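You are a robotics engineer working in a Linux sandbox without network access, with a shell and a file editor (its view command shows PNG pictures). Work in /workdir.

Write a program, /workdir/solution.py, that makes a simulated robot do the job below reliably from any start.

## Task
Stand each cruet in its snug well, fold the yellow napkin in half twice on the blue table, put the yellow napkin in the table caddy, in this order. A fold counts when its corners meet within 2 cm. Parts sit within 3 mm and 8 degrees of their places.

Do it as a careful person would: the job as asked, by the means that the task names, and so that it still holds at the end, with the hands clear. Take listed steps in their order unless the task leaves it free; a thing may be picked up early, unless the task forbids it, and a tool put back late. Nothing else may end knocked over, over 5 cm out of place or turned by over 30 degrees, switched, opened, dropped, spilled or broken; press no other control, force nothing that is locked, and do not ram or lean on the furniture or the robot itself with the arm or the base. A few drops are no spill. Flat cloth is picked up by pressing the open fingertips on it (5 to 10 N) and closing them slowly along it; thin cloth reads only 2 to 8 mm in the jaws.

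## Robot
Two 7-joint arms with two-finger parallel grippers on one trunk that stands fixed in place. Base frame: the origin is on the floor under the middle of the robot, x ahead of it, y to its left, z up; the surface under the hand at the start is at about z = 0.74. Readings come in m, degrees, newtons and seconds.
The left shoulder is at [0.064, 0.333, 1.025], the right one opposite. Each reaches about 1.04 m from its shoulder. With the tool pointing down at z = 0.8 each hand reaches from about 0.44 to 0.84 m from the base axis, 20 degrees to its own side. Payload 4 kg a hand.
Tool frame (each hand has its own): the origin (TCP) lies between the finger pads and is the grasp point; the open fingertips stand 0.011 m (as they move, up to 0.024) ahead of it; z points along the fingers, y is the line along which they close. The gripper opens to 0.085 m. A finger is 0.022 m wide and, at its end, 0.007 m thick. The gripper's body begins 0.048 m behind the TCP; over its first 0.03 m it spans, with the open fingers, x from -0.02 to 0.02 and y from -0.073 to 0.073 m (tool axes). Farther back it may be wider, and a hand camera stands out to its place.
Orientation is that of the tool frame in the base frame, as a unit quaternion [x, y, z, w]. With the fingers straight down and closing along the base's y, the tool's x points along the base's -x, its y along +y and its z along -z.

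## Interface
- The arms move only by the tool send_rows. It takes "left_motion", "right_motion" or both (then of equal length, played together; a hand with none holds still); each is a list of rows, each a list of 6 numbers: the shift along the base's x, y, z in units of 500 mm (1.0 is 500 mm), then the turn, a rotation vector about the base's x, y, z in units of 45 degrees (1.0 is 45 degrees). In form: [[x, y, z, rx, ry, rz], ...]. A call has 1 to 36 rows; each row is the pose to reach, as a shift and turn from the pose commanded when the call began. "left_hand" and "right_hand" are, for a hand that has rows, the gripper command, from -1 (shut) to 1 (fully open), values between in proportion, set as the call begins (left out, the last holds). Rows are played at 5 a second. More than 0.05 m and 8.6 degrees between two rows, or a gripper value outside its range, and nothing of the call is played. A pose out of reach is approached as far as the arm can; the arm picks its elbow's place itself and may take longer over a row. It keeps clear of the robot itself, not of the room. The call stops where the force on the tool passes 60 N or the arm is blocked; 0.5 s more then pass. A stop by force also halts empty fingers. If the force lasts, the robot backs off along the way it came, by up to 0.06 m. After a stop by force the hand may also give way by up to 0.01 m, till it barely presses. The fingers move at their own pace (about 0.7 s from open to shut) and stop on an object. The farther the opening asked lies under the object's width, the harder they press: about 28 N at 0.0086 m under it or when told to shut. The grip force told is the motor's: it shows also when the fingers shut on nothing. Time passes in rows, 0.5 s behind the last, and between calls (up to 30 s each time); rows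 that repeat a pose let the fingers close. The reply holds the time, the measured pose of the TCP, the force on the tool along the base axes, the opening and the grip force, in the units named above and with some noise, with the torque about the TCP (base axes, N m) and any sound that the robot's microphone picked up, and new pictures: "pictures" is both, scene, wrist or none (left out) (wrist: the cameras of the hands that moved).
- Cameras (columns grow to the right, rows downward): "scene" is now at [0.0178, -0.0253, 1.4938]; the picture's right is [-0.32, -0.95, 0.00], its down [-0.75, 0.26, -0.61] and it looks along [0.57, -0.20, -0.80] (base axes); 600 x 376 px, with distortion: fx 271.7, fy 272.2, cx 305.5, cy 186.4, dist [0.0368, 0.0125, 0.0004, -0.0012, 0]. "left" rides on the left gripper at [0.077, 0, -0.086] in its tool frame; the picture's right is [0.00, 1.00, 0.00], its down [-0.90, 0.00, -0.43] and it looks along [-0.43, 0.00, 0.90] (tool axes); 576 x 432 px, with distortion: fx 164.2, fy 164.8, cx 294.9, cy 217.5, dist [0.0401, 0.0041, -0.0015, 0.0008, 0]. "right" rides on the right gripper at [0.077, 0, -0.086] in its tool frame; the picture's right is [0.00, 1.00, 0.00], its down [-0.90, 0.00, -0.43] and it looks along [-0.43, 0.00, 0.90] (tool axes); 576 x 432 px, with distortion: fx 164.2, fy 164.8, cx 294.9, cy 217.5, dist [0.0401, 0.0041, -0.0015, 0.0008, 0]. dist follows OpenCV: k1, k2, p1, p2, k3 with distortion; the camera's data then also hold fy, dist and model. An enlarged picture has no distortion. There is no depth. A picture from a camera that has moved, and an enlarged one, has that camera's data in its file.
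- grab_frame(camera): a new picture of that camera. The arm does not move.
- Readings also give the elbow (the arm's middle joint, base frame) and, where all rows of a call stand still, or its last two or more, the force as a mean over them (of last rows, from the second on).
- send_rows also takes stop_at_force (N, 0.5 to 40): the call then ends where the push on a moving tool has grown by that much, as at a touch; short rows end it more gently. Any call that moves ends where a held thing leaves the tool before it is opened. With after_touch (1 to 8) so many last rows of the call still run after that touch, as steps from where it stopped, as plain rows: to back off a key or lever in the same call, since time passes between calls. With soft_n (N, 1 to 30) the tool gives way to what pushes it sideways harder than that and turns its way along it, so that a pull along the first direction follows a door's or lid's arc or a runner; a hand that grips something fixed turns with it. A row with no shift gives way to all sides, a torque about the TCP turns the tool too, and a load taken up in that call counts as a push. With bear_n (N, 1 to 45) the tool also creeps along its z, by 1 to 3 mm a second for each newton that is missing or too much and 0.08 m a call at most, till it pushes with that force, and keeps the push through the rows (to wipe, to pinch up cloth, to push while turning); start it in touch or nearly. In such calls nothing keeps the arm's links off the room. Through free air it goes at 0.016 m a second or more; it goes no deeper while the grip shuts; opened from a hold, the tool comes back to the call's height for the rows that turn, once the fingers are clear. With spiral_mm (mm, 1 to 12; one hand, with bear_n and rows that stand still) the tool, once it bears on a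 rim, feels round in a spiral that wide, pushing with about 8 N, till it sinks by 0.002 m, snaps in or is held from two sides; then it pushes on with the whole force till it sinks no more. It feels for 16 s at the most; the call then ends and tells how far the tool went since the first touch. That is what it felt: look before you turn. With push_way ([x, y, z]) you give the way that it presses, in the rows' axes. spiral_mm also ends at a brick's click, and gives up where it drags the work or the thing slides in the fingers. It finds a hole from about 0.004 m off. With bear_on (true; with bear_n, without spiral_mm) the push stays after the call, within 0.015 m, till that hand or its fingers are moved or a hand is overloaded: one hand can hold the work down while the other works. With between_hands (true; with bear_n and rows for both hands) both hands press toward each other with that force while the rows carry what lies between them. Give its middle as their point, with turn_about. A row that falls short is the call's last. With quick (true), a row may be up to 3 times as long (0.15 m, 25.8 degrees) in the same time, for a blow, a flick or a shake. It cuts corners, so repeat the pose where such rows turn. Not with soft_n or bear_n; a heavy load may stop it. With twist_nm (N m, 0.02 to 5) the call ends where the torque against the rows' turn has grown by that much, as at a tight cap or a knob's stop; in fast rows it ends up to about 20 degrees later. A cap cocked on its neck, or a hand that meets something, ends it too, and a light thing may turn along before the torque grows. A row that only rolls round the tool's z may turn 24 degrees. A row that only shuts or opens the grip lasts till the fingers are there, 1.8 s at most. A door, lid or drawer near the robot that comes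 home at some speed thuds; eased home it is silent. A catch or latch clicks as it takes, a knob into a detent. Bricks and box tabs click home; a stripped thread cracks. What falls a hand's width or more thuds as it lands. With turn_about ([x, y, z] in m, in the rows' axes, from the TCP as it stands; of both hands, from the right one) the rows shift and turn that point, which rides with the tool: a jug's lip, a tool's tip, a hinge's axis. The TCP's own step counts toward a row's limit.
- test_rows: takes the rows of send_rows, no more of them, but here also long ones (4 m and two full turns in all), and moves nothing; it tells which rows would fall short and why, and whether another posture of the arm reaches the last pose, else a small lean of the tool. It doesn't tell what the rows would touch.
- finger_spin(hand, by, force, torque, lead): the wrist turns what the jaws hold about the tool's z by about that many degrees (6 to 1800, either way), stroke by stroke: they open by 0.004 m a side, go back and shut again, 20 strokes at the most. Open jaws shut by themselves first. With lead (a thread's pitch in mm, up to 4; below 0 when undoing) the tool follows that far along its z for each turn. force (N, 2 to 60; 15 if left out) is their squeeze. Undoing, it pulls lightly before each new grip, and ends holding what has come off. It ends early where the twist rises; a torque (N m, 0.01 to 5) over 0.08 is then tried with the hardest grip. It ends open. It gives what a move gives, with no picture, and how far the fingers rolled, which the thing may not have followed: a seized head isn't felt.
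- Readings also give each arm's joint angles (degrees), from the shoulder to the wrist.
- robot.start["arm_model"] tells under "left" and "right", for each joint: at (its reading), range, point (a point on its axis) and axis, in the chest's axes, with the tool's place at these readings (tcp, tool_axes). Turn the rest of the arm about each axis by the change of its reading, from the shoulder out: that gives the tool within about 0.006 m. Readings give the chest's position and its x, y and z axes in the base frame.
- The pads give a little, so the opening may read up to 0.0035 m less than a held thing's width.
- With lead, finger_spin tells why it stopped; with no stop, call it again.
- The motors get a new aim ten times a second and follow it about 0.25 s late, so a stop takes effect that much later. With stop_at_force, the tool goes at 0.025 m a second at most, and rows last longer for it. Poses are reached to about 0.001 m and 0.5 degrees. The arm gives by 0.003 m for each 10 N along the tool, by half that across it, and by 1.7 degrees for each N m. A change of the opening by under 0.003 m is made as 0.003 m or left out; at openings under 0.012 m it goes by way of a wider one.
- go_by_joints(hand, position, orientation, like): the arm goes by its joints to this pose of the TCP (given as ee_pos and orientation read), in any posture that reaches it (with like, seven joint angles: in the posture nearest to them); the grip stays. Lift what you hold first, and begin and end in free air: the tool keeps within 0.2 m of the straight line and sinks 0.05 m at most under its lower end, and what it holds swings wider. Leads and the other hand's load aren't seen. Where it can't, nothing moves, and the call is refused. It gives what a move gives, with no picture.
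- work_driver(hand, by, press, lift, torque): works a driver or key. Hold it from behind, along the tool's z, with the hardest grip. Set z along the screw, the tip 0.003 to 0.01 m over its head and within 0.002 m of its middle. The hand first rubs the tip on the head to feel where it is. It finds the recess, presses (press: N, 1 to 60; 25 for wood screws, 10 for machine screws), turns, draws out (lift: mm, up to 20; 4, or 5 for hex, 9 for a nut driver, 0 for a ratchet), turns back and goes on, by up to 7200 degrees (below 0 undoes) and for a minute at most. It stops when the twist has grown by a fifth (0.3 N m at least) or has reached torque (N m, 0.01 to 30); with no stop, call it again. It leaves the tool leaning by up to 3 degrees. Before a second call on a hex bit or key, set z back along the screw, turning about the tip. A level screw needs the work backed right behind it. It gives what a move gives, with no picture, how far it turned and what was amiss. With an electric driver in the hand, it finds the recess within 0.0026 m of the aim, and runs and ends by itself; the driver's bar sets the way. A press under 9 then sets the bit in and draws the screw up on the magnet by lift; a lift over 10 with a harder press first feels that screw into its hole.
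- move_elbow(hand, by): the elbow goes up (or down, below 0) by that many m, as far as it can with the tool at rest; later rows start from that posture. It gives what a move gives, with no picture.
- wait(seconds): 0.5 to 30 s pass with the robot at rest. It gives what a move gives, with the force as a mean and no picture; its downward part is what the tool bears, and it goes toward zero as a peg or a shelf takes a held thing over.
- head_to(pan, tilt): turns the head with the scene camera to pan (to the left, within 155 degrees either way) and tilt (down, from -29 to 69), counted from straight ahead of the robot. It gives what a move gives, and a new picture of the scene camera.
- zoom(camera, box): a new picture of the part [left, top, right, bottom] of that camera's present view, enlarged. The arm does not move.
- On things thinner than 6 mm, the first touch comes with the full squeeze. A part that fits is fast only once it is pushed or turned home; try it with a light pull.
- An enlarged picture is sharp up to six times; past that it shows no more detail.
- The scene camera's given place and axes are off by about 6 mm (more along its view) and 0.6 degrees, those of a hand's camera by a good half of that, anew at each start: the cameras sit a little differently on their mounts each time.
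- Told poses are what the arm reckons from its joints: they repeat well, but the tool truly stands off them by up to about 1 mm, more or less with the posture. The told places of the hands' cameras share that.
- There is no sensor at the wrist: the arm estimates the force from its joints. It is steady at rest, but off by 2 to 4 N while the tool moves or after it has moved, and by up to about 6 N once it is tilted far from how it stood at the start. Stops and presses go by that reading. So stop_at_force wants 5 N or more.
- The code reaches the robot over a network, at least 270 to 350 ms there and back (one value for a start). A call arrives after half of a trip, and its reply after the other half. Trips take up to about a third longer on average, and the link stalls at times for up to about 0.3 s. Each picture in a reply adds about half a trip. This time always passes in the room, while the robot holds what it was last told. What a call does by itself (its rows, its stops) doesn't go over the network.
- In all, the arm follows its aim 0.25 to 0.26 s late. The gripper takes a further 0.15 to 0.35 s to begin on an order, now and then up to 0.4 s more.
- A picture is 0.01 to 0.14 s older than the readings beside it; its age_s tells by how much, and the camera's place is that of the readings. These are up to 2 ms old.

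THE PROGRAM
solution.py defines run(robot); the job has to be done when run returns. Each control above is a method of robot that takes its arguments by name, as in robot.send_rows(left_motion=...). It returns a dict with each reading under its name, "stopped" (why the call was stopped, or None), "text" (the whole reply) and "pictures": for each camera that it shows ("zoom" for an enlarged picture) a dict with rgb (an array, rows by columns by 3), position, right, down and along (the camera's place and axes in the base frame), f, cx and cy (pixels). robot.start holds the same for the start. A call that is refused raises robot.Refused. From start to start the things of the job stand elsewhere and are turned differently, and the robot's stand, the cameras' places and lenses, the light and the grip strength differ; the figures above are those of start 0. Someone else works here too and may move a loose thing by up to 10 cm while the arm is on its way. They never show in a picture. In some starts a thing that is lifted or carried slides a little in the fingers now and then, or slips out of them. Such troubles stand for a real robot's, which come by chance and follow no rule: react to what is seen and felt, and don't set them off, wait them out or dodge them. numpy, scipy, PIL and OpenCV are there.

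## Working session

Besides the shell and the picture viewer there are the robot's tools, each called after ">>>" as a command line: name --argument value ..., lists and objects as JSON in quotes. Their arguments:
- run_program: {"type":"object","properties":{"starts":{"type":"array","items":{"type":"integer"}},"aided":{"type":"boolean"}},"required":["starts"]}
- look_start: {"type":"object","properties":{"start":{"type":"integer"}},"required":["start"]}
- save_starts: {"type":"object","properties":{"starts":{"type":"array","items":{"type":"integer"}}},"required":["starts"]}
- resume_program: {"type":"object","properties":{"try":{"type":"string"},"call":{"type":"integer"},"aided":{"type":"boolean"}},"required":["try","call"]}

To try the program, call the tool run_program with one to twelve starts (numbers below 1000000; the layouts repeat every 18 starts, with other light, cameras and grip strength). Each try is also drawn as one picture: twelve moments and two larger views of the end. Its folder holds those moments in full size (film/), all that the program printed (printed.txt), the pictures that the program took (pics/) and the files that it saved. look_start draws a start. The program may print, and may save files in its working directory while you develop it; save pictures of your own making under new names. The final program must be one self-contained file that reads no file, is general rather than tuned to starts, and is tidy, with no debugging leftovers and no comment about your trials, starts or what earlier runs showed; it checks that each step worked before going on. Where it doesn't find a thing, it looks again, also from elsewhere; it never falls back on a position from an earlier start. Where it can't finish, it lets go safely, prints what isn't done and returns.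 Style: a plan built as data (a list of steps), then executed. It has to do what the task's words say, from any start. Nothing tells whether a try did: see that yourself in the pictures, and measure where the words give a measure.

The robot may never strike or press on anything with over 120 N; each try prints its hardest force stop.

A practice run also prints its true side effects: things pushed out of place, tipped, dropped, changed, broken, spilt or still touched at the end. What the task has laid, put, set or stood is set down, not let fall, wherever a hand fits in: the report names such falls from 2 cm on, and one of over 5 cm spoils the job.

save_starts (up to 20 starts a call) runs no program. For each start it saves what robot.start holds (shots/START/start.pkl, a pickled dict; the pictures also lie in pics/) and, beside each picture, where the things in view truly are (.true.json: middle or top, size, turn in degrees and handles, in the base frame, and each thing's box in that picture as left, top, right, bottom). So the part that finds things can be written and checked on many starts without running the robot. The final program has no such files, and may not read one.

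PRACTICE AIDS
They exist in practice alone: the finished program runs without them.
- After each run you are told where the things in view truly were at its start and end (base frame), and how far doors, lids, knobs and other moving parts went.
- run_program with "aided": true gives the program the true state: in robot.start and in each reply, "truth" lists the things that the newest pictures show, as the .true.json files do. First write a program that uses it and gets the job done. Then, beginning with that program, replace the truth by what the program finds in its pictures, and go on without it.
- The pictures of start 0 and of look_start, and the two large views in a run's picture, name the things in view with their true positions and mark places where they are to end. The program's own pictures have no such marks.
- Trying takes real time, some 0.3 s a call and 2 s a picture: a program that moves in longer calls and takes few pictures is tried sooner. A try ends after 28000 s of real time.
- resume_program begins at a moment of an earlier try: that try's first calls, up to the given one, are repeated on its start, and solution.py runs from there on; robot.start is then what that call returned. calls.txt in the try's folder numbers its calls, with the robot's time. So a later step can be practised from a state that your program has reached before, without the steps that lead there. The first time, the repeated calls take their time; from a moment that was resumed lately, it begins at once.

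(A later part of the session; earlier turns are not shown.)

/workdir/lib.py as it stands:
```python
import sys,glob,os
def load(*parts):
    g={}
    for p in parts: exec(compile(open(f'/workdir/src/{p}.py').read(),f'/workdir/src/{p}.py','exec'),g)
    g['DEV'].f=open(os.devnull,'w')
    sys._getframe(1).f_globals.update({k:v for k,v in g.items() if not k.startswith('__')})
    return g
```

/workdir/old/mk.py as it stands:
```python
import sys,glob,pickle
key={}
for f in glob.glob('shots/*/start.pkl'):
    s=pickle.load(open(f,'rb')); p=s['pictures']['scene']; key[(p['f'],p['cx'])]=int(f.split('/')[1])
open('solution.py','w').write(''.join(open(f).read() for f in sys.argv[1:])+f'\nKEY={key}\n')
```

```bash
cd /workdir; cat src/sight.py; cat t_disc.py | head -80; cat t_ev.py | head -70
```

```text
# ---------------------------------------------------------------- edges

def tones(view):
    """The picture on a square-root scale, where edges in light and in shade weigh alike."""
    return cv2.GaussianBlur(np.sqrt(view.rgb.astype(np.float32) + 8), (0, 0), 0.9)


def find_edges(view, image, points, normals, span):
    """Search along each normal for an edge: any change of colour, or in one channel a darkening.

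    Returns the pixels found, the normals in the picture scaled to metres, and which are clear.
    """
    steps = np.linspace(-span, span, 41)
    lines = view.pixels(points[:, None] + normals[:, None] * steps[:, None])
    across = (lines[:, -1] - lines[:, 0]) / (2 * span)
    slope = np.gradient(sample(image, lines), axis=1)
    slope = (norm(slope) if slope.ndim == 3 else -slope) / (norm(across)[:, None] * (steps[1] - steps[0]))
    slope = ndimage.gaussian_filter1d(slope, 1.0, axis=1)
    best = (slope * (1 - 0.5 * (steps / span) ** 2)).argmax(1)
    rows = np.arange(len(points))
    clear = view.inside(lines).all(1) & (slope[rows, best] > 0.12) & (best > 1) & (best < len(steps) - 2)
    tangent = view.pixels(points + 1e-4 * np.cross(normals, unit(points - view.origin))) - view.pixels(points)
    square = unit(tangent[:, ::-1] * [1, -1])
    return lines[rows, best], square * norm(points - view.origin)[:, None] / view.focal, clear


def settle(misses, start, expected, spread):
    """Robust least squares on edge distances, with the result expected within `spread`."""
    def weighted(x):
        d = misses(x) / 0.0004
        return np.r_[d / (1 + d * d / 2) ** 0.35, (x - expected) / spread]
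    return least_squares(weighted, start, x_scale=spread, max_nfev=25).x


# ---------------------------------------------------------------- the cruets

Cruet = namedtuple("Cruet", "name diameter height necked colour well")
CRUETS = (Cruet("herb", 0.021, 0.060, False, (62, 95, 45), 0.1225),
          Cruet("pepper", 0.026, 0.066, False, (55, 44, 35), 0.085),
          Cruet("salt", 0.031, 0.072, False, (190, 175, 160), 0.0425),
          Cruet("mustard", 0.036, 0.060, False, (125, 66, 33), -0.005),
          Cruet("vinegar", 0.041, 0.095, True, (115, 40, 35), -0.0575),
          Cruet("oil", 0.046, 0.105, True, (190, 138, 38), -0.115))
STEEL, CORK = (185, 183, 182), (210, 155, 95)


class Stance(namedtuple("Stance", "foot axis")):
    """The middle of a cruet's foot, and the direction from there to its top."""

    def point(self, height):
        return self.foot + self.axis * height

    def upright(self):
        return self.axis[2] > 0.7


def profile(cruet):
    """Radius and height of the corners of a cruet's side, from the foot up."""
    r, h = cruet.diameter / 2, cruet.height
    top = [(r, h - 0.052), (0.008, h - 0.030), (0.008, h - 0.004), (0.0045, h)] if cruet.necked else [(r, h - 0.005), (0.003, h)]
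    return np.array([(0, 0), (r, 0), *top, (0, h)])


def outline(cruet, stance, eye, spacing=0.003):
    """Points on the edges of a cruet as seen from `eye`, with normals square to the line of sight."""
    to_eye = eye - stance.foot
    rise = to_eye @ stance.axis
    ahead = unit(to_eye - rise * stance.axis + 1e-9)
    aside, away = np.cross(stance.axis, ahead), to_eye @ ahead
    corners = profile(cruet)
    faces = unit(np.diff(corners, axis=0)[:, ::-1] * [1, -1])
    marks = []
    for low, high, (out, up) in zip(corners[1:-2], corners[2:-1], faces[1:-1]):
        for r, h in np.linspace(low, high, int(norm(high - low) / spacing) + 2)[1:-1]:
            cosine = (r - up / out * (rise - h)) / max(away, 1e-6)
            if abs(cosine) < 1:
                marks += [(r, h, side * np.arccos(cosine), out, up) for side in (1, -1)]
    for i, ((r, h), below, above) in enumerate(zip(corners[1:-1], faces[:-1], faces[1:])):
        if below[0] * above[1] - below[1] * above[0] <= 0:
            continue
        for angle in np.linspace(-np.pi, np.pi, int(2 * np.pi * r / spacing), endpoint=False):
            sight = np.array([away * np.cos(angle) - r, rise - h])
            cap_rim = i == 1 and not cruet.necked and above @ sight > 0
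            if cap_rim or (below @ sight) * (above @ sight) < 0:
                marks.append((r, h, angle, *unit(sight[::-1] * [1, -1])))
    r, h, angle, out, up = np.array(marks).T[..., None]
    radial = np.cos(angle) * ahead + np.sin(angle) * aside
    return stance.foot + r * radial + h * stance.axis, out * radial + up * stance.axis


def edge_field(view):
    """Edge direction as a doubled angle, its length near 1 on clear edges and near 0 elsewhere."""
    image = tones(view)
    dx, dy = (cv2.Sobel(image, -1, *order, scale=1 / 8) for order in ((1, 0), (0, 1)))
    xx, yy, xy = (cv2.GaussianBlur((a * b).sum(-1), (0, 0), 0.8) for a, b in ((dx, dx), (dy, dy), (dx, dy)))
    return np.dstack([xx - yy, 2 * xy]) / (xx + yy + 0.3 ** 2)[..., None]


def outline_scores(view, field, cruet, stance, shifts):
    """How well the outline lies on edges of the picture, for each shift of the cruet."""
    points, normals = outline(cruet, stance, view.origin, 0.005)
    along = view.pixels(points + 1e-4 * np.cross(normals, unit(points - view.origin))) - view.pixels(points)
    angle = 2 * np.arctan2(along[:, 0], -along[:, 1])
    pixels = view.pixels(points + shifts[:, None])
    agree = (sample(field, pixels) * np.stack([np.cos(angle), np.sin(angle)], -1)).sum(-1)
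    return np.where(view.inside(pixels), agree, 0).mean(1)


def likeness(rgb, colour):
    """1 where a colour is met, falling toward 0 with a different tint or a very different brightness."""
    seen, wanted = rgb.astype(float) + 8, np.array(colour) + 8.0
    tint = seen / seen.sum(-1, keepdims=True) - wanted / wanted.sum()
    return np.exp(-(norm(tint) / 0.09) ** 2 - (np.log(seen.max(-1) / wanted.max()) / 0.8) ** 2)


def colour_scores(view, cruet, stance, shifts):
    """How well body and stopper show their colours, for each shift of the cruet."""
    to_eye = view.origin - stance.foot
    ahead = unit(to_eye - (to_eye @ stance.axis) * stance.axis + 1e-9)
    around = Rotation.from_rotvec(np.radians([-35, 0, 35])[:, None] * stance.axis).apply(ahead)
    r, h = cruet.diameter / 2, cruet.height
    body = [(r, 0.03), (0.7 * r, h - 0.042)] if cruet.necked else [(r, 0.015), (r, 0.033)]
    stopper = [(0.007, h - 0.004)] if cruet.necked else [(0.8 * r, h - 0.004)]
    scores = []
    for marks, colour in ((body, cruet.colour), (stopper, CORK if cruet.necked else STEEL)):
        points = np.vstack([stance.foot + around * out + stance.axis * up for out, up in marks])
        pixels = view.pixels(points + shifts[:, None])
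        scores.append((likeness(sample(view.rgb, pixels), colour) * view.inside(pixels)).mean(1))
    return 0.6 * scores[0] + 0.4 * scores[1]


def match_scores(views, fields, cruet, stance, shifts):
    return np.mean([outline_scores(view, field, cruet, stance, shifts) + 0.5 * colour_scores(view, cruet, stance, shifts)
                    for view, field in zip(views, fields)], 0)


def match_score(views, cruet, stance):
    views = [view.coarse(stance.foot, 0.0009) for view in views]
    return match_scores(views, [edge_field(view) for view in views], cruet, stance, np.zeros((1, 3)))[0]


def spot_cruet(views, cruet, chart, z, axes=(UP,), count=4):
    """The best matches on the chart for a cruet with its foot at height z, as (score, stance)."""
    views = [view.coarse(at_height(chart.xy.mean((0, 1)), z), 0.0009) for view in views]
    fields, block, matches = [edge_field(view) for view in views], int(0.07 / chart.cell), []
    bare = np.all([blueness(chart.draw(view, z + 0.02)[0]) > 0.1 for view in views], 0)
    for axis in axes:
        scores = np.zeros(bare.shape)
        for i, j in np.ndindex(*(-(-np.array(bare.shape) // block))):
            part = np.s_[i * block:(i + 1) * block, j * block:(j + 1) * block]
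            if bare[part].all():
                continue
            middle = chart.xy[part].mean((0, 1))
            shifts = np.pad((chart.xy[part] - middle).reshape(-1, 2), ((0, 0), (0, 1)))
            stance = Stance(at_height(middle, z), axis)
            scores[part] = match_scores(views, fields, cruet, stance, shifts).reshape(scores[part].shape)
        peaks = np.argwhere((scores == ndimage.maximum_filter(scores, int(0.02 / chart.cell))) & (scores > 0.3))
        matches += [(scores[tuple(index)], Stance(chart.place(index, z), axis)) for index in peaks]
    return sorted(matches, key=lambda match: -match[0])[:count]


def fit_cruet(views, cruet, stance, shift_spread, lean_spread, spans=(0.003, 0.002, 0.001)):
    """Move a cruet's outline onto the edges in the views; returns its stance and the share matched."""
    views = [view.coarse(stance.foot, 0.0004) for view in views]
    images, pivot = [tones(view) for view in views], cruet.height / 2
    middle, sideways = stance.foot + stance.axis * pivot, np.linalg.svd(stance.axis[None])[2][1:]
    spread = np.r_[shift_spread, np.radians([lean_spread, lean_spread])]

    def carried(x, points):
        return middle + x[:3] + Rotation.from_rotvec(x[3:] @ sideways).apply(points - middle)

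    def stance_at(x):
        foot, above = carried(x, np.array([stance.foot, stance.foot + stance.axis]))
        return Stance(foot, above - foot)

    x = np.zeros(5)
    for span in spans:
        found, total = [], 0
        for view, image in zip(views, images):
            points, normals = outline(cruet, stance_at(x), view.origin, 0.002)
            pixels, squares, clear = find_edges(view, image, points, normals, span)
            rest = middle + Rotation.from_rotvec(-x[3:] @ sideways).apply(points - middle - x[:3])
            found.append((view, rest[clear], pixels[clear], squares[clear]))
            total += len(points)

        def misses(x):
            return np.concatenate([((view.pixels(carried(x, rest)) - pixels) * squares).sum(1)
                                   for view, rest, pixels, squares in found if len(rest)] + [[1.0]])
        x = settle(misses, x, np.zeros(5), spread)
    return stance_at(x), float(np.sum(np.abs(misses(x)) < 0.0005)) / total


# ---------------------------------------------------------------- the caddy

CADDY_SIDE, CADDY_TOP, CADDY_FLOOR = 0.30, 0.767, 0.747
WELL_ROW, WELL_LIP = 0.114, 0.0053


class Caddy(namedtuple("Caddy", "x y yaw")):
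    """The caddy's middle, and the direction of its row of wells from the widest to the narrowest."""

    def point(self, along, across, z):
        along, across = np.asarray(along, float)[..., None], np.asarray(across, float)[..., None]
        return np.array([self.x, self.y, z]) + along * heading(self.yaw) + across * heading(self.yaw + 90)

    def well(self, cruet):
        return self.point(cruet.well, WELL_ROW, CADDY_FLOOR)

    def walls(self):
        """The rim and the strip with the wells as upright cylinders: rows of x, y, radius and height of the top."""
        run, side = np.linspace(-0.147, 0.147, 60), np.full(60, 0.147)
        lines = ((run, side), (run, -side), (side, run), (-side, run), (run, 0 * run + 0.08))
        posts = [(x, y, 0.004, CADDY_TOP) for line in lines for x, y, _ in self.point(*line, 0)]
        return np.array(posts + [(*self.well(c)[:2], c.diameter / 2 + WELL_LIP, CADDY_TOP) for c in CRUETS])

    def lips(self, cruets):
        """Points on the outer edge of the steel lips of these cruets' wells, with their normals."""
        normals = heading(self.yaw + np.arange(0, 360, 6))
        points = [at_height(self.well(c), CADDY_TOP) + normals * (c.diameter / 2 + WELL_LIP) for c in cruets]
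        return np.vstack(points), np.tile(normals, (len(cruets), 1))


class Chart:
    """A level grid over the table, rows along x and columns along y."""

    def __init__(self, low, high, cell):
        self.low, self.cell = np.array(low[:2], float), cell
        self.xy = np.stack(np.meshgrid(*(np.arange(a, b, cell) for a, b in zip(low[:2], high[:2])), indexing="ij"), -1)

    @classmethod
    def around(cls, point, radius, cell):
        return cls(np.array(point[:2]) - radius, np.array(point[:2]) + radius, cell)

    def draw(self, view, z, image=None):
        """The picture laid on the plane at height z, and where it has anything to show."""
        pixels = view.pixels(np.dstack([self.xy, np.full(self.xy.shape[:2], z)]))
        return sample(view.rgb if image is None else image, pixels), view.inside(pixels)

    def place(self, index, z):
        return at_height(self.low + np.array(index) * self.cell, z)


def blueness(rgb):
    """Above 0 on the table top, well below 0 on wood, cork and the napkin's yellow."""
    rgb = rgb.astype(np.float32)
    return (rgb[..., 2] - rgb[..., 0]) / (rgb[..., 2] + rgb[..., 0] + 20)


def steel(view):
    return tones(view).min(-1)


def spot_caddy(view, chart, yaws):
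    """The best match for a wooden square on blue with a row of steel rings along one side."""
    rgb, seen = chart.draw(view, CADDY_TOP)
    wood = np.clip(-blueness(rgb) * 6, -1, 1) * seen
    bright = chart.draw(view, CADDY_TOP, steel(view))[0]
    thin = np.clip(bright - cv2.GaussianBlur(bright, (0, 0), 0.004 / chart.cell), -2, 2) * seen
    cells = int(0.24 / chart.cell)
    offsets = np.stack(np.mgrid[-cells:cells + 1, -cells:cells + 1], -1) * chart.cell
    best = (-np.inf, None)
    for yaw in yaws:
        along, across = offsets @ heading(yaw)[:2], offsets @ heading(yaw + 90)[:2]
        edge = np.maximum(np.abs(along), np.abs(across)) - CADDY_SIDE / 2
        square = np.where(np.abs(edge) < 0.015, -np.sign(edge), 0)
        rings = sum(np.exp(-((np.hypot(along - c.well, across - WELL_ROW) - c.diameter / 2 - 0.003) / 0.002) ** 2) for c in CRUETS)
        score = sum(cv2.filter2D(image.astype(np.float32), -1, kernel / np.abs(kernel).sum(), borderType=cv2.BORDER_CONSTANT)
                    for image, kernel in ((wood, square), (thin, rings)))
        index = np.unravel_index(score.argmax(), score.shape)
        best = max(best, (score[index], Caddy(*chart.place(index, 0)[:2], float(yaw))))
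    return best[1], best[0]


def fit_caddy(views, caddy, cruets, with_camera=False, spans=(0.004, 0.0025, 0.0015, 0.001)):
    """Move the wells' lips onto their edges in the views, if asked together with the camera's error.

    Returns the caddy, that error and the share of the edges matched in the worst view.
    """
    images = [steel(view) for view in views]
    start = x = np.r_[caddy, np.zeros(6)]
    spread = np.r_[0.01, 0.01, 3.0, np.array([0.002] * 3 + [0.003] * 3) * (1 if with_camera else 1e-4)]
    for span in spans:
        points, normals = Caddy(*x[:3]).lips(cruets)
        found = [find_edges(view.corrected(x[3:]), image, points, normals, span) for view, image in zip(views, images)]

        def by_view(x):
            lips = Caddy(*x[:3]).lips(cruets)[0]
            return [((view.corrected(x[3:]).pixels(lips) - pixels) * squares).sum(1)[clear]
                    for view, (pixels, squares, clear) in zip(views, found)]
        x = settle(lambda x: np.concatenate(by_view(x)), x, start, spread)
    shares = [np.sum(np.abs(d) < 0.0005) / max(view.inside(view.pixels(points)).sum(), 40) for view, d in zip(views, by_view(x))]
    return Caddy(*x[:3]), x[3:], float(min(shares))


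def spot_table(view):
    """The outline of the largest blue area at the height of the table, or None."""
    chart = Chart((0.1, -1.3), (1.5, 1.3), 0.005)
    rgb, seen = chart.draw(view, TABLE_Z)
    blue = (blueness(rgb) > 0.1) & seen
    blue &= rgb[..., 2] > 0.45 * np.median(rgb[..., 2][blue]) if blue.any() else False
    labels, count = ndimage.label(ndimage.binary_opening(blue, iterations=2))
    sizes = np.bincount(labels.ravel())[1:] * chart.cell ** 2
    if not count or sizes.max() < 0.15:
        return None
    return cv2.convexHull(chart.xy[labels == 1 + sizes.argmax()].astype(np.float32))[:, 0]
from lib import *
import time,pickle
load('core','dev','sight','seen','cruets')
def side_colours(view,cruet,stance,heights):
    to_eye=view.origin-stance.foot
    ahead=unit(to_eye-(to_eye@stance.axis)*stance.axis+1e-9)
    around=Rotation.from_rotvec(np.radians(np.linspace(-50,50,7))[:,None]*stance.axis).apply(ahead)
    return sample(view.rgb,view.pixels(stance.foot+around*cruet.diameter/2+np.array(heights)[:,None,None]*stance.axis))
def body(views,c,st):
    top=c.height-(0.056 if c.necked else 0.017); lo=0.004 if c.necked else 0.016
    return np.mean([np.percentile(likeness(side_colours(v.coarse(st.foot,0.0009),c,st,np.linspace(lo,top,8)),c.colour),25) for v in views])
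def capness(views,c,st):
    h=c.height; out=[]
    for v in views:
        t=np.sqrt(side_colours(v.coarse(st.foot,0.0007),c,st,h-np.array([0.007,0.009,0.017,0.019]))+8.0)
        out.append(np.median(norm(t[:2].mean(0)-t[2:].mean(0))))
    return np.mean(out)
flip=lambda c,st: Stance(st.point(c.height),-st.axis)
if __name__=='__main__':
  for d in sorted(glob.glob(f'runs/{sys.argv[1]}')):
    fs=sorted(glob.glob(d+'/v*survey.pkl'))
    for k in range(0,min(len(fs),3*int(sys.argv[2])),3):
        views=[load_view(f) for f in fs[k:k+3]]; T={t['name'].split()[0]:t for v in views for t in v.d['truth'] if 'cruet' in t['name']}
        spot=views[1].on_plane(np.array(views[1].rgb.shape[1::-1])/2,0.77)
        for c in CRUETS:
            t=T.get(c.name); lying=t and 45<t['tilt']<135
            if k and not lying and c.name not in('salt','oil'): continue
            ms=list(standing_matches(views,c,spot))+(list(lying_matches(views,c,spot)) if lying or (c.name in('salt','oil') and k<4) else [])
            for sc,st in ms:
                e=norm(st.point(c.height/2)-t['centre']) if t else 9
                print(d[5:],k,c.name,'up' if st.upright() else 'lie','TRUE' if e<0.006 else 'near' if e<0.03 else 'false',round(sc,2),'body',round(body(views,c,st),2),'cap',round(capness(views,c,st),1),round(capness(views,c,flip(c,st)),1),t and t['tilt'],flush=True)
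from t_disc import *
import collections,functools
lv=functools.lru_cache(None)(load_view)
def even(views,c,st):
    top=c.height-(0.056 if c.necked else 0.017); out=[]
    for v in views:
        s=side_colours(v.coarse(st.foot,0.0009),c,st,np.linspace(0.005,top,12))+8.0
        out.append(np.median((s[...,2]/s.sum(-1)).std(0)))
    return np.mean(out)*100
M=[m for f in glob.glob('my/c?.pkl') for m in pickle.load(open(f,'rb'))]
G=collections.defaultdict(list); tiles=[]
for m in M:
    c=CRUETS[m['c']]; st=Stance(*m['st']); views=[lv(f) for f in m['fs']]
    lab='TRUE' if m['e']<0.006 else 'near' if m['e']<0.03 else 'false'
    G[(c.name,'up' if st.upright() else 'lie',lab)].append((round(m['sc'],2),round(even(views,c,st),1),round(capness(views,c,st),1),round(capness(views,c,flip(c,st)),1)))
    if not st.upright() and lab!='false' or lab=='false' and G[(c.name,'up' if st.upright() else 'lie',lab)][-1][1]<1.5 and m['sc']>0.66:
        v=views[1]; im=v.rgb[...,::-1].copy(); px=v.pixels(outline(c,st,v.origin,0.002)[0])
        for x,y in px: cv2.circle(im,(int(x),int(y)),0,(0,0,255),-1)
        t=cv2.resize(cv2.getRectSubPix(im,(110,110),tuple(map(float,px.mean(0)))),(200,200)); cv2.putText(t,f"{c.name} {lab} {m['sc']:.2f}",(2,12),0,0.45,(0,255,0),1); tiles.append(t)
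for k in sorted(G):
    v=G[k]; v=sorted(v,key=lambda x:-x[1]) if k[2]=='TRUE' else sorted(v,key=lambda x:x[1])
    print(k,len(v),' '.join(f"{a}/{b}/{c:.1f}:{d:.1f}" for a,b,c,d in v[:8]))
tiles=tiles[:48]
while len(tiles)%8: tiles.append(tiles[0]*0)
cv2.imwrite('my/a.png',np.vstack([np.hstack(tiles[i:i+8]) for i in range(0,len(tiles),8)]))
```

```bash
cd /workdir; cat src/seen.py; sed -n 1,230p src/cloth.py
```

```text
# ---------------------------------------------------------------- the table's edge and the napkin

SIDE = 0.34
INWARD, ALONG = np.eye(2)


def toward(angle):
    return heading(angle)[..., :2]


class Edge(namedtuple("Edge", "x y yaw")):
    """The table's near edge. A place is a pair: inward from the edge, and along it to the left."""

    def point(self, place, height=0.0):
        return np.array([self.x, self.y, TABLE_Z + height]) + np.asarray(place) @ heading(self.yaw + np.array([0, 90]))

    def place(self, point):
        return (point[..., :2] - [self.x, self.y]) @ toward(self.yaw + np.array([0, 90])).T

    def chart(self, middle, cell=0.001):
        """A chart whose cells are places, reaching a little beyond the edge."""
        chart = Chart((-0.06, middle - 0.4), (0.5, middle + 0.4), cell)
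        chart.places, chart.xy = chart.xy, self.point(chart.xy)[..., :2]
        return chart


def side_of(corners):
    """The middle of the side from the left to the right corner, and the angle of its inward normal."""
    return corners.mean(0), angle_of(corners[0] - corners[1]) - 90


def near_edge(table):
    """The side of the table's outline that faces the robot."""
    corners = cv2.boxPoints(cv2.minAreaRect(table)).astype(float)
    sides = (corners + np.roll(corners, 1, 0)) / 2
    inward = max(unit(corners.mean(0) - sides), key=lambda way: way @ corners.mean(0))
    return Edge(*(inward * (table @ inward).min()), angle_of(inward))


def fit_edge(view, edge, middle):
    """The straight line at which the blue ends, near a guess of it; None if too little of it shows."""
    chart = edge.chart(middle)
    rgb, seen = (part[:100] for part in chart.draw(view, TABLE_Z))
    blue = cv2.GaussianBlur(rgb.astype(np.float32), (0, 0), 1.0) @ np.float32([-1, 0, 1])
    if not seen[-1].any():
        return None
    blue = blue > 0.5 * np.percentile(blue[-1][seen[-1]], 85)
    first = ndimage.minimum_filter1d(blue, 9, axis=0, origin=-4).argmax(0)
    columns = np.flatnonzero((first > 3) & seen[first - 4, np.arange(len(first))])
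    inward, along = chart.places[first[columns], columns].T
    lines = [(start, slope) for start in np.arange(-0.04, 0.03, 0.001) for slope in np.arange(-0.06, 0.061, 0.004)]
    on_line = max((np.abs(inward - start - slope * (along - middle)) < 0.0012 for start, slope in lines), key=np.sum)
    if on_line.sum() < 120:
        return None
    slope, start = np.polyfit(along[on_line], inward[on_line] - chart.cell / 2, 1)
    return Edge(*edge.point((start, 0))[:2], edge.yaw - np.degrees(np.arctan(slope)))


def disc(radius):
    size = 2 * int(round(radius)) + 1
    return cv2.getStructuringElement(cv2.MORPH_ELLIPSE, (size, size))


def largest(mask, weights=None):
    labels, count = ndimage.label(mask)
    sizes = np.bincount(labels.ravel(), None if weights is None else weights.ravel())[1:]
    return labels == 1 + sizes.argmax() if count else mask


def grown(mask, radius):
    return cv2.dilate(mask.astype(np.uint8), disc(radius)) > 0


def napkin_mask(rgb, seen, on_table, cell):
    """Where a chart shows the napkin, whose colours lie between its own white and its yellow, and where its white.

    The floor can have such colours too, so beyond the edge only that counts which continues the napkin's checks.
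    """
    rgb = cv2.GaussianBlur(rgb.astype(np.float32), (0, 0), 0.7) + 6
    green, blue = rgb[..., 1] / rgb[..., 0], rgb[..., 2] / rgb[..., 0]
    yellow = seen & (green > 0.72) & (green - blue > 0.25)
    pale = seen & on_table & (np.abs(green - 1) < 0.14) & (np.abs(blue - green) < 0.16) & (rgb[..., 0] > 70)
    checks = largest(grown(yellow & on_table, 0.012 / cell) & grown(pale, 0.012 / cell))
    if (checks & pale).sum() * cell ** 2 < 0.001:
        return np.zeros_like(seen), pale
    tone = rgb / np.median(rgb[checks & pale], 0)
    green, blue = tone[..., 1] / tone[..., 0], tone[..., 2] / tone[..., 0]
    redder = np.interp(blue, (0.25, 1.0), (0.82, 1.0)) - green
    cloth = seen & (redder < 0.07) & (blue < 1.22) & (tone[..., 0] > np.where(on_table, 0.15, 0.72))
    cloth = cv2.morphologyEx(cloth.astype(np.uint8), cv2.MORPH_OPEN, disc(0.003 / cell)) > 0
    mask = largest(cloth & on_table, (checks & yellow).astype(float))
    crossing = mask[on_table[:, 0].argmax() + 2]
    mask = largest(mask | cloth & ~on_table & crossing & grown(yellow & cloth & crossing, 0.02 / cell))
    mask = ndimage.binary_fill_holes(cv2.morphologyEx(mask.astype(np.uint8), cv2.MORPH_CLOSE, disc(0.012 / cell)))
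    return mask, mask & checks & (tone[..., 0] > 0.8) & (blue > 0.88)


class Napkin:
    """The napkin as a picture shows it from above, in places from the table's edge."""

    def __init__(self, view, edge, middle, height=0.002, depth=1.0):
        self.chart = chart = edge.chart(middle)
        self.rgb, self.seen = chart.draw(view, TABLE_Z + height)
        inward = chart.places[..., 0]
        self.mask, self.white = napkin_mask(self.rgb, self.seen & (inward < depth), inward > 0.002, chart.cell)
        self.area = self.mask.sum() * chart.cell ** 2
        DEV.napkin(self)  #dbg
        if self.area < 0.006:
            raise Failure("the napkin is not in sight")
        contour = max(cv2.findContours(self.mask.astype(np.uint8), cv2.RETR_EXTERNAL, cv2.CHAIN_APPROX_NONE)[0], key=len)
        self.outline = chart.places[contour[:, 0, 1], contour[:, 0, 0]]
        self.middle = chart.places[self.mask].mean(0)
        _, size, angle = cv2.minAreaRect(self.outline.astype(np.float32))
        self.length, self.width = max(size), min(size)
        self.angle = angle if size[0] > size[1] else angle - 90

    def corner(self, angle):
        """The corner that points toward `angle`, where straight lines through its two sides cross."""
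        tip = self.outline[(self.outline @ toward(angle)).argmax()]
        around, normals, offsets = self.outline - tip, [], []
        for side in (90, -90):
            points = around[(norm(around) > 0.01) & (norm(around) < 0.06) & (around @ toward(angle + side) > 0)]
            if len(points) < 10:
                return tip
            dx, dy, x, y = cv2.fitLine(np.float32(points * 1000), cv2.DIST_HUBER, 1.0, 0.01, 0.01).ravel()
            normals.append((-dy, dx))
            offsets.append((y * dx - x * dy) / 1000)
        crossing = np.linalg.lstsq(normals, offsets, rcond=None)[0]
        return tip + crossing if norm(crossing) < 0.02 else tip

    def near_corners(self):
        """The left and the right end of the side that faces the robot."""
        square = (self.angle + 45) % 90 - 45
        return np.array([self.corner(square + 135), self.corner(square - 135)])

    def lean(self):
        """By how many degrees the left and right sides lean to the left of square with the near side."""
        middle, angle = side_of(self.near_corners())
        depth, aside = toward(angle + np.array([0, 90])) @ (self.outline - middle).T
        sides = [(depth > 0.02) & (depth < 0.22) & (side * aside > 0.1) for side in (1, -1)]
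        slopes = [np.polyfit(depth[side], aside[side], 1)[0] for side in sides if side.sum() > 20]
        return float(np.degrees(np.arctan(np.mean(slopes)))) if slopes else 0.0

    def near_side(self, along):
        """How far inward the napkin begins, over a finger's width at this place along the edge."""
        columns = (np.abs(self.chart.places[0, :, 1] - along) < 0.01) & self.mask.any(0)
        return float(np.median(self.chart.places[self.mask[:, columns].argmax(0), 0, 0])) if columns.any() else 1.0

    def room(self):
        """From where to where along the edge the table is bare around the napkin, over the napkin's side."""
        inward, along = self.chart.places[..., 0], self.chart.places[0, :, 1]
        taken = self.seen & (blueness(self.rgb) < 0) & (inward > 0.01) & (inward < SIDE + 0.02)
        taken &= ~grown(self.mask, 5)
        taken = along[cv2.morphologyEx(taken.astype(np.uint8), cv2.MORPH_OPEN, disc(5)).any(0)]
        taken = taken[np.abs(taken - self.middle[1]) > 0.08]
        return taken[taken < self.middle[1]].max(initial=along[0]), taken[taken > self.middle[1]].min(initial=along[-1])


# ---------------------------------------------------------------- sliding the napkin on the table

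BEST_LEAN = -4.5
PRESS = dict(bear_n=6, push_way=[0, 0, -1])


def view_from_above(job, middle):
    park(job, "left")
    target = job.edge.point((0.21, middle))
    job.rig.swing("right", viewpoint(target, 0.38, job.edge.yaw, 11))
    return job.rig.look("right", target, 0.27)


def view_napkin(job):
    """The napkin in its lane, as the right hand's camera sees it from above."""
    view = view_from_above(job, job.lane)
    job.edge = fit_edge(view, job.edge, job.lane) or job.edge
    return Napkin(view, job.edge, job.lane)


def find_napkin(job):
    """Find the table's edge, the napkin, and the lane between the other things in which to fold it."""
    job.edge = job.edge or near_edge(job.table)
    DEV.tag = "find"  #dbg
    job.lane = Napkin(view_table(job), job.edge, job.edge.place(job.table.mean(0))[1]).middle[1]
    right, left = view_napkin(job).room()
    job.lane = float(np.clip((right + left) / 2, left - SIDE / 2 - 0.035, left - SIDE / 2 - 0.012))
    DEV.log("R lane", job.edge, right, left, job.lane)  #dbg
    job.rig.turn_head(job.edge.point((0.15, job.lane)))


def lead(job, *stages, **options):
    """Lead the hands through stages, each a pose for every hand, and check that they got there."""
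    rig = job.rig
    stopped = rig.follow({hand: [stage[hand] for stage in stages] for hand in stages[0]}, **options)
    if not stopped and 0.003 < max(norm(rig.pose(hand)[0] - p) for hand, (p, _) in stages[-1].items()) < 0.015:
        stopped = rig.follow({hand: [pose] for hand, pose in stages[-1].items()}, **options)
    for hand, pose in stages[-1].items():
        if not rig.arrived(hand, pose, 0.008):
            raise Failure(f"the {hand} hand did not get to its place: {stopped or 'out of reach'}")


def stay(job, hands, **options):
    return job.rig.follow({hand: [job.rig.pose(hand)] for hand in hands}, **options)


def shifted(poses, by):
    return {hand: (p + by, r) for hand, (p, r) in poses.items()}


def rise(job, hands):
    job.rig.follow({hand: [raised(job.rig.pose(hand), FREE_Z)] for hand in hands}, hold=0)


def hover(job, poses):
    """Bring these hands over their poses, and the other one out of the way."""
    park(job, *(hand for hand in HANDS if hand not in poses))
    for hand in HANDS[::-1]:
        if hand in poses and not job.rig.swing(hand, raised(poses[hand], FREE_Z)):
            raise Failure(f"the {hand} hand does not get over the napkin")


def pressing(point, yaw, tilt=0, gap=0.0):
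    """The pose in which the fingertips just touch `point` from above."""
    turn = tool(yaw, tilt)
    return point + UP * 0.011 * np.sin(np.radians(tilt)) - turn.apply(UP * tip_reach(gap)), turn


def press_and_lead(job, stages, gap):
    """Press the fingertips on the napkin in the first stage, and slide it through the others."""
    rig, start = job.rig, stages[0]
    hover(job, start)
    lead(job, shifted(start, UP * 0.03), start, grip=gap, hold=2)
    stay(job, start, hold=4, **PRESS)
    sunk = {hand: UP * (rig.pose(hand)[0] - start[hand][0])[2] for hand in start}
    rig.follow({hand: [(stage[hand][0] + sunk[hand], stage[hand][1]) for stage in stages[1:]] for hand in start},
               step=0.011, hold=0, **PRESS)
    rise(job, start)


def fingertip_poses(job, hand, points, gap=0.0):
    """Poses for pressing on these points in turn, as upright as the reach allows and clear of the cruets."""
    arm, spheres, posts, options = job.rig.arms[hand], hand_spheres(gap), job.posts(), []
    for turn in (0, 15, -15, 30, -30, 45, -45):
        yaw = arm.bearing(points[0]) + turn
        for tilt in range(0, 56, 2):
            poses = [pressing(point, yaw, tilt, gap) for point in points]
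            if all(arm.stretch(raised(pose, z)) < WRIST_REACH - 0.01 for pose in poses for z in (TABLE_Z, FREE_Z)):
                room = min(clearance(pose, spheres, posts) for pose in poses)
                options.append((min(room, 0.015) - abs(turn) * 1e-5, room, poses))
                break
    _, room, poses = max(options, key=lambda option: option[0], default=(0, -1.0, None))
    DEV.log("R tips", hand, round(room, 3))  #dbg
    if room < 0:
        raise Failure(f"the {hand} hand has no free way to the napkin")
    return poses


def drag(job, ways):
    """Drag points of the napkin with shut fingertips; `ways` gives each hand its two places."""
    poses = {hand: fingertip_poses(job, hand, job.edge.point(places, 0.004)) for hand, places in ways.items()}
    press_and_lead(job, [dict(zip(poses, stage)) for stage in zip(*poses.values())], 0.0)


def slide(job, way):
    """Shift and turn the whole napkin under the right hand's open fingertips, through (place, angle)."""
    press_and_lead(job, [{"right": pressing(job.edge.point(place, 0.004), job.edge.yaw + angle, gap=FULL_GAP)}
                         for place, angle in way], FULL_GAP)


def stretch_diagonal(job, napkin):
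    """Hold the near left corner and draw the far right one away, which opens the folds and undoes a shear."""
    corners = napkin.near_corners()
    angle = side_of(corners)[1]
    inward, right = toward(angle), toward(angle - 90)
    held = corners[0] + 0.025 * (inward + right)
    far = napkin.outline[(napkin.outline @ (inward + right)).argmax()] - 0.02 * inward - 0.035 * right
    length = max(0.393, norm(far - held) + 0.008 + 0.003 * min(napkin.lean() - BEST_LEAN, 5))
    DEV.log("R stretch", DEV.mm(held), DEV.mm(far), DEV.mm([norm(far - held), length]))  #dbg
    drag(job, {"left": [held, held], "right": [far, held + length * toward(angle - 44)]})


def draw_back(job, napkin):
    """Draw what hangs over the edge back onto the table; cloth can be pulled but not pushed."""
    depth = min(0.24, napkin.outline[:, 0].max() - 0.07)
    row = napkin.outline[np.abs(napkin.outline[:, 0] - depth) < 0.02, 1]
    drag(job, {hand: [(depth, along), (depth + 0.045, along)] for hand, along in zip(HANDS, (row.max() - 0.04, row.min() + 0.04))})


def spread_napkin(job, overhang):
    """Draw the napkin out square, with its near side straight and a little over the table's edge.

    What hangs over the edge droops and looks too short, so the last pull is measured on the table.
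    """
    pulled, stretches, droop = False, 0, -0.007
    for _ in range(12):
        DEV.tag = "spread"  #dbg
        napkin = view_napkin(job)
        corners = napkin.near_corners()
        nearest, farthest = corners[:, 0].min(), corners[:, 0].max()
        DEV.log("R spread", round(napkin.lean(), 1), DEV.corners(job, corners))  #dbg
        staged = farthest < 0.05 and farthest - nearest < 0.03 and abs(corners[:, 1].mean() - job.lane) < 0.025
        if pulled and nearest > -0.04 and farthest < droop:
            return napkin
        if nearest + farthest < -0.01 or pulled and nearest < -0.008:
            draw_back(job, napkin)
            pulled, droop = False, 0.005
        elif staged and (not stretches or napkin.lean() > BEST_LEAN + 2 and stretches < 3):
            stretch_diagonal(job, napkin)
            pulled, stretches = False, stretches + 1
        elif corners[0][0] > 0.11:
            along = corners[0][1] - 0.07
            drag(job, {"right": [(napkin.near_side(along) + 0.014, along), (0.055, job.lane + SIDE / 2 - 0.07)]})
        else:
            pulled = staged and nearest > -0.008
            across, span = unit(corners[0] - corners[1]), min(norm(corners[0] - corners[1]) + 0.004, SIDE)
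            inward, goal = np.array([across[1], -across[0]]), 0.04 + (-overhang if pulled else 0.015)
            drag(job, {hand: [corner + 0.04 * inward - side * 0.025 * across, (goal, job.lane + side * (span / 2 - 0.025))]
                       for hand, corner, side in zip(HANDS, corners, (1, -1))})
    raise Failure("the napkin's near side does not come to lie along the table's edge")


def turn_strip(job):
    """Turn the once folded napkin clockwise until one of its ends faces the robot."""
    DEV.tag = "turn"  #dbg
    napkin = view_napkin(job)
    if abs(np.sin(np.radians(napkin.angle))) < 0.3:
        return
    angle, way = (napkin.angle - 20) % 180 - 70, []
    for share in np.linspace(0, 1, 7):
        turned = np.radians(90 * share)
        clear = 0.01 + SIDE / 2 * np.sin(turned) + SIDE / 4 * np.cos(turned) if share else 0
        place = (max(napkin.middle[0], clear), napkin.middle[1] + (job.lane - napkin.middle[1]) * share)
        way.append((place, angle + (-90 - angle) * share))
    slide(job, way)


def bring_to_edge(job, overhang, press_at):
    """Slide the folded napkin until its near side lies square to the table's edge and hangs over it."""
    pulled = False
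    for _ in range(6):
        DEV.tag = "edge"  #dbg
        napkin = view_napkin(job)
        corners = napkin.near_corners()
        ends = np.array([(napkin.near_side(along), along) for along in corners[:, 1] + [-0.02, 0.02]])
        DEV.log("R edge", DEV.mm(ends), DEV.corners(job, corners))  #dbg
        if pulled and ends[:, 0].min() > -0.045 and ends[:, 0].max() < -0.012:
            return napkin
        pulled = ends[:, 0].min() > -0.008
        middle, angle = side_of(ends)
        goal = (press_at + (-overhang if pulled else 0.02), job.lane)
        slide(job, [(middle + toward(angle) * press_at, angle), (goal, 0)])
    raise Failure("the napkin does not come to lie at the table's edge")


# ---------------------------------------------------------------- holding and folding the napkin

LANDING = 0.035

# Each hand's distance from its corner and its yaw; the napkin's overhang; how far it then hangs down, and in which way.
Grasp = namedtuple("Grasp", "hands overhang length slant")
Fold = namedtuple("Fold", "grasp width allowance skew largest")
FIRST_FOLD = Fold(Grasp({"left": (-0.0225, -20), "right": (0.0225, 32)}, 0.017, SIDE, 0),
                  width=SIDE - 0.002, allowance=(-0.006, 0.007), skew=2.0, largest=(0.378, 0.19))
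SECOND_FOLD = Fold(Grasp({"left": (-0.03, -35), "right": (0.0225, 45)}, 0.021, SIDE, 0),
                   width=0.0, allowance=(-0.012, 0.002), skew=0.0, largest=(0.205, 0.195))
CORNER_GRASP = Grasp({"left": (-0.042, -18)}, 0.026, 0.205, -35)


def facing(tip, yaw, pitch=35):
    """The pose in which the shut fingers end at `tip`, one above the other."""
    turn = tool(yaw, 90 - pitch, 270)
    return tip - turn.apply(UP * tip_reach(0)), turn


def withdrawn(pose, back, lift):
    return pose[0] - at_height(pose[1].apply(UP), 0) * back + UP * lift, pose[1]


class Hold:
    """Hands that hold one side of the napkin, and move as one with that side.

    A stage tells where the held part of that side is: its place, its height, and how it is turned and tipped forward.
    """

    def __init__(self, job, grasp, poses, place, height):
        self.job, self.length, self.slant, self.place = job, grasp.length, grasp.slant, place
        start, back = job.edge.point(place, height), Rotation.from_euler("z", -job.edge.yaw, degrees=True)
```

```bash
cd /workdir; sed -n 230,450p src/cloth.py; cat lib.py mk.py mv.py lg.py
```

```text
        start, back = job.edge.point(place, height), Rotation.from_euler("z", -job.edge.yaw, degrees=True)
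        self.grips = {hand: (back.apply(p - start), back * r) for hand, (p, r) in poses.items()}

    def widen(self, by):
        self.grips = {hand: (p + heading(90) * np.sign(p[1]) * by / 2, r) for hand, (p, r) in self.grips.items()}

    def at(self, place, height, angle=0, dip=0):
        turn = Rotation.from_euler("ZYZ", [self.job.edge.yaw + angle + self.slant, dip, -self.slant], degrees=True)
        return {hand: (self.job.edge.point(place, height) + turn.apply(p), turn * r) for hand, (p, r) in self.grips.items()}

    def within_reach(self, place, height, angle=0, dip=0):
        """The stage, tipped forward as far as asked or else as the arms' reach allows."""
        stages = [self.at(place, height, angle, less) for less in np.arange(dip, -21, -5)]
        stretches = [max(self.job.rig.arms[hand].stretch(pose) for hand, pose in stage.items()) for stage in stages]
        return stages[np.maximum(stretches, WRIST_REACH - 0.01).argmin()]

    def laying(self, end, angle, floor=0.0, dip=20):
        """Stages that trail the hanging napkin out flat, turned by `angle`, until the held part is at `end`."""
        length = self.length
        way = ((length + 0.005, length + 0.045), (length, length - 0.01), (length - 0.06, length - 0.02), (0.025, 0.06), (0, 0.02))
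        return [self.within_reach(end + toward(angle + self.slant) * ahead, floor + height, angle, dip) for ahead, height in way]

    def firm(self):
        return [self.job.rig.gap(hand) > 0.0007 for hand in self.grips]

    def lead(self, *stages, **options):
        lead(self.job, *stages, **options)
        DEV.log("R hold", [self.job.rig.gap(hand) for hand in self.grips])  #dbg
        if not all(self.firm()):
            raise Failure("the napkin slipped out of the fingers")

    def release(self, gap=0.016, back=0.043, lift=0.006):
        stay(self.job, self.grips, grip=gap)
        self.job.hold = None
        self.job.rig.follow({hand: [withdrawn(self.job.rig.pose(hand), back, lift)] for hand in self.grips}, step=0.01, hold=0)
        rise(self.job, self.grips)

    def lay_back(self):
        """Lay the napkin down in its lane as it lay before, and let go."""
        rig = self.job.rig
        if any(self.firm()):
            stages = self.laying(np.array([0.04, self.place[1]]), 0)
            rig.follow({hand: [raised(rig.pose(hand), stages[0][hand][0][2])] + [stage[hand] for stage in stages]
                        for hand in self.grips}, step=0.02, hold=2)
        self.release(0.022)


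def view_lane(job):
    DEV.tag += "H"  #dbg
    return job.rig.look("scene", job.edge.point((0.15, job.lane)), 0.3)


def align_head(job, napkin):
    """The table's edge as the head camera sees it, shifted so that its places agree with the hand camera's."""
    view = view_lane(job)
    edge = fit_edge(view, job.edge, job.lane) or job.edge
    along = (Napkin(view, edge, job.lane, depth=0.11).near_corners() - napkin.near_corners())[0, 1]
    job.head_edge = Edge(*edge.point((0, along))[:2], edge.yaw)


def has_moved(job, napkin):
    """Whether the head camera now sees the table's blue where the napkin lay."""
    rgb, seen = job.head_edge.chart(job.lane).draw(view_lane(job), TABLE_Z)
    inner = cv2.erode(napkin.mask.astype(np.uint8), disc(0.014 / napkin.chart.cell)) > 0
    DEV.log("R bare", (inner & seen & (blueness(rgb) > 0.15)).sum())  #dbg
    return (inner & seen & (blueness(rgb) > 0.15)).sum() * napkin.chart.cell ** 2 > 0.001


def take_overhang(job, napkin, grasp):
    """Take the overhanging side by its faces, next to its corners."""
    rig, edge, height, corners, poses, before = job.rig, job.edge, 0.009, napkin.near_corners(), {}, {}
    for corner, (hand, (inset, yaw)) in zip(corners, grasp.hands.items()):
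        tip = edge.point((0.002 - 0.011 * abs(np.sin(np.radians(yaw))), corner[1] + inset), height)
        poses[hand] = facing(tip, edge.yaw + yaw)
        before[hand] = facing(tip - heading(edge.yaw + yaw) * 0.04, edge.yaw + yaw)
    align_head(job, napkin)
    hover(job, before)
    lead(job, before, grip=0.07, step=0.035)
    if has_moved(job, napkin):
        raise Failure("the napkin no longer lies where it lay")
    place = np.array([0.0025 - grasp.overhang, corners[:, 1].mean() if len(poses) == 2 else edge.place(tip)[1]])
    job.hold = Hold(job, grasp, poses, place, height)
    lead(job, poses, step=0.012, hold=2, stop_at_force=10)
    stay(job, poses, grip=0.025, hold=0)
    stay(job, poses, grip=0.0, hold=0)
    DEV.log("R taken", [rig.gap(hand) for hand in poses], DEV.corners(job, napkin.near_corners()))  #dbg
    if not all(job.hold.firm()):
        job.hold.release(0.07, lift=0.0)
        raise Failure("the napkin's side was not caught")
    job.hold.lead(job.hold.at(place, 0.05), step=0.02, hold=0)
    return job.hold


def fold_over(job, napkin, fold):
    """Hang the napkin up by its near side, draw its far side onto the table, and lay the near side on it."""
    corners, lane = napkin.near_corners(), job.lane
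    width = corners[0, 1] - corners[1, 1]
    hold = take_overhang(job, napkin, fold.grasp)
    wider = np.clip(fold.width - width, 0, 0.02)
    hold.widen(wider)
    hold.lead(hold.at((0.02, lane), 0.2, dip=15), hold.at((0.02, lane), 0.37, dip=25), hold.at((-0.06, lane), 0.37, dip=25),
              step=0.025, hold=2)
    DEV.snap(job, "hang")  #dbg
    hold.lead(hold.at((-0.05, lane), 0.14, dip=25), hold.at((LANDING + 0.2, lane), 0.14), step=0.02, hold=2)
    lower = Napkin(view_lane(job), job.head_edge, lane, depth=0.13).near_corners()
    DEV.log("R lower", DEV.corners(job, lower))  #dbg
    if abs(norm(lower[0] - lower[1]) - width - wider) > 0.04 or np.ptp(lower[:, 0]) > 0.045:
        raise Failure("the napkin's far side has not come to lie straight")
    goal = np.array([lower[:, 0].mean(), lower[0, 1] - (width + wider) / 2]) + fold.allowance
    hold.lead(*(hold.at(goal + INWARD * ahead, height, fold.skew)
                for ahead, height in ((0.15, 0.15), (0.04, 0.06), (0, 0.024), (0, 0.014))), step=0.013, hold=2)
    DEV.snap(job, "laid")  #dbg
    hold.release()


def fold_once(job):
    napkin = spread_napkin(job, FIRST_FOLD.grasp.overhang)
    DEV.tag = "f1"  #dbg
    fold_over(job, napkin, FIRST_FOLD)


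def fold_again(job):
    napkin = bring_to_edge(job, SECOND_FOLD.grasp.overhang, 0.12)
    DEV.tag = "f2"  #dbg
    fold_over(job, napkin, SECOND_FOLD)


def check_fold(job, fold):
    """A fold whose corners do not meet shows as an outline that is too large."""
    DEV.tag = "done"  #dbg
    napkin = view_napkin(job)
    DEV.folded(job, napkin)  #dbg
    if napkin.length > fold.largest[0] or napkin.width > fold.largest[1]:
        raise Failure(f"the folded napkin measures {napkin.length * 1000:.0f} by {napkin.width * 1000:.0f} mm")


# ---------------------------------------------------------------- putting the napkin in the caddy

BAY_ACROSS, BAY_SIZE = -0.034, np.array([0.286, 0.22])


def bay(job):
    """The place of the middle of the caddy's open compartment."""
    return job.edge.place(job.caddy.point(0, BAY_ACROSS, 0))


def update_caddy(job, view):
    """Find the caddy in a hand camera's picture; returns how far it is from where it was thought to be."""
    caddy, score = spot_caddy(view, Chart.around(job.caddy, 0.32, 0.002), job.caddy.yaw + np.arange(-21, 22, 1.5))
    DEV.log("R caddy", np.array(caddy) - job.caddy, round(score, 2))  #dbg
    moved = norm(np.array(caddy[:2]) - job.caddy[:2])
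    if score < (0.3 if moved < 0.01 else 0.45):
        raise Failure("the caddy is not in sight")
    job.caddy = caddy
    return moved


def plan_laying(job, hold):
    """The stages that lay the napkin in the caddy: squarely in its middle, as far as reach and cruets allow."""
    arm, spheres, posts, options = job.rig.arms["left"], hand_spheres(0.022), job.posts(), []
    yaw, aside = job.caddy.yaw - job.edge.yaw, SIDE / 4 + CORNER_GRASP.hands["left"][0]
    for side, along, across, dip in product((0, 90, 180, 270), (0, -0.04, 0.04), (0, -0.014), (20, 32, 44)):
        angle = wrap(yaw + side)
        middle = bay(job) + toward(yaw) * along + toward(yaw + 90) * across
        stages = hold.laying(middle - toward(angle) * SIDE / 4 + toward(angle + 90) * aside, angle, CADDY_FLOOR - TABLE_Z, dip)
        poses = [stage["left"] for stage in stages] + [withdrawn(stages[-1]["left"], 0.04, 0.02)]
        overreach = max(0, max(arm.stretch(pose) for pose in poses) - WRIST_REACH)
        room = min(clearance(pose, spheres, posts) for pose in poses)
        if overreach < 0.025 and room > 0.002:
            cost = 3e-5 * abs(angle) + 1e-4 * dip + 0.05 * abs(along) + 0.2 * abs(across) + 0.5 * overreach
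            options.append((cost - min(room, 0.015), len(options), stages))
            DEV.options[len(options) - 1] = (round(angle), along, across, dip, round(room, 3), round(overreach, 3))  #dbg
    for _, index, stages in sorted(options):
        if arm.solve(stages[-1]["left"]) is not None:
            DEV.log("R option", DEV.options[index]); DEV.chosen = DEV.options[index]  #dbg
            return stages
    raise Failure("the hand has no free way into the caddy")


def put_in_caddy(job):
    """Take the napkin where its four corners meet, so that they stay together, and trail it into the caddy."""
    find_caddy(job)
    job.lane = min(job.lane + 0.08, view_napkin(job).room()[1] - SIDE / 4 - 0.03)
    napkin = bring_to_edge(job, CORNER_GRASP.overhang, 0.075)
    DEV.tag = "f3"  #dbg
    hold = take_overhang(job, napkin, CORNER_GRASP)
    hold.lead(*(hold.within_reach(hold.place + INWARD * 0.07, height, dip=20) for height in (0.16, hold.length + 0.135)), step=0.015)
    for _ in range(4):
        hold.lead(hold.within_reach(bay(job) - INWARD * 0.06, hold.length + 0.135, dip=20), step=0.025, hold=3)
        DEV.tag = "over"  #dbg
        if update_caddy(job, job.rig.look("left", at_height(job.caddy, CADDY_TOP), 0.3)) > 0.03:
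            continue
        stages = plan_laying(job, hold)
        hold.lead(stages[0], step=0.02, hold=3)
        if update_caddy(job, job.rig.look("left", at_height(job.caddy, CADDY_TOP), 0.3)) < 0.012:
            hold.lead(*stages[1:], step=0.012, hold=2)
            DEV.snap(job, "laid")  #dbg
            hold.release(0.022, 0.04, 0.02)
            return
    raise Failure("the caddy does not stay in its place")


def check_caddy(job):
    """See that the napkin lies within the caddy's open compartment, and slide it in if it rests on the rim."""
    for _ in range(3):
        DEV.tag = "incaddy"  #dbg
        view = view_from_above(job, bay(job)[1])
        update_caddy(job, view)
        napkin = Napkin(view, job.edge, bay(job)[1], 0.014)
        axes = toward(job.caddy.yaw - job.edge.yaw + np.array([0, 90]))
        low, high = np.percentile((napkin.chart.places[napkin.white] - bay(job)) @ axes.T, (0.5, 99.5), 0)
        DEV.folded(job, napkin); DEV.log("R bay", DEV.mm(low), DEV.mm(high))  #dbg
        if np.all(np.maximum(-low, high) < BAY_SIZE / 2 + 0.004):
            return
        if norm(low + high) > 0.18 or max(high - low) > 0.23:
            break
        points = job.edge.point([bay(job) + (low + high) / 2 @ axes, bay(job)], 0.011)
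        press_and_lead(job, [{"left": pose} for pose in fingertip_poses(job, "left", points)], 0.0)
    raise Failure("the napkin does not lie within the caddy")
import sys,glob,os
def load(*parts):
    g={}
    for p in parts: exec(compile(open(f'/workdir/src/{p}.py').read(),f'/workdir/src/{p}.py','exec'),g)
    g['DEV'].f=open(os.devnull,'w')
    sys._getframe(1).f_globals.update({k:v for k,v in g.items() if not k.startswith('__')})
    return g
import sys
final='--final' in sys.argv
parts=[open(f'src/{a}.py').read() for a in sys.argv[1:] if not a.startswith('--')]
s=''.join(parts)
if final: s=''.join(l for l in s.splitlines(True) if not l.rstrip().endswith('#dbg'))
open('solution.py','w').write(s)
compile(s,'solution.py','exec')
import sys,glob,re,pickle,cv2,numpy as np
# usage: mv.py runglob tagregex W cols
fs=[f for d in sorted(glob.glob(f'runs/{sys.argv[1]}'),key=lambda d:(d[:8],int(re.findall(r'start(\d+)',d)[0]))) for f in sorted(glob.glob(d+'/v*.pkl')) if re.search(sys.argv[2],f.split('/')[-1][:-4])]
W=int(sys.argv[3]); cols=int(sys.argv[4]); H=W*3//4; rows=[]
for f in fs:
    im=cv2.imdecode(pickle.load(open(f,'rb'))['pic']['rgb'],1); s=min(W/im.shape[1],H/im.shape[0]); im=cv2.resize(im,None,fx=s,fy=s,interpolation=cv2.INTER_AREA)
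    o=np.zeros((H,W,3),np.uint8); o[:im.shape[0],:im.shape[1]]=im[:H,:W]
    cv2.putText(o,f.split('start')[1][:-4],(3,12),0,0.42,(0,0,255),1); rows.append(o)
while len(rows)%cols: rows.append(rows[0]*0)
cv2.imwrite('my/a.png',np.vstack([np.hstack(rows[i:i+cols]) for i in range(0,len(rows),cols)])); print(len(fs))
import sys,re,glob
# lg.py run pattern before after
L=open(glob.glob(f'runs/{sys.argv[1]}/log.txt')[0]).read().split('\n')
b,a=int(sys.argv[3]),int(sys.argv[4]); last=-1
for i,l in enumerate(L):
    if re.search(sys.argv[2],l):
        for j in range(max(i-b,last+1),min(len(L),i+a+1)):
            s=L[j].replace('send_rows ','').replace("'",'').replace('right_hand','rh').replace('left_hand','lh').replace('stopped in row','row').replace('the force on the tool changed by as much as was asked','force')
            s=re.sub(r'(\d\.\d{4})\d+',r'\1',s); s=re.sub(r'; the commanded pose.*','',s)
            if len(sys.argv)<6: s=re.sub(r' q \[[^\]]*\]','',s)
            print(s[:210]); last=j
```

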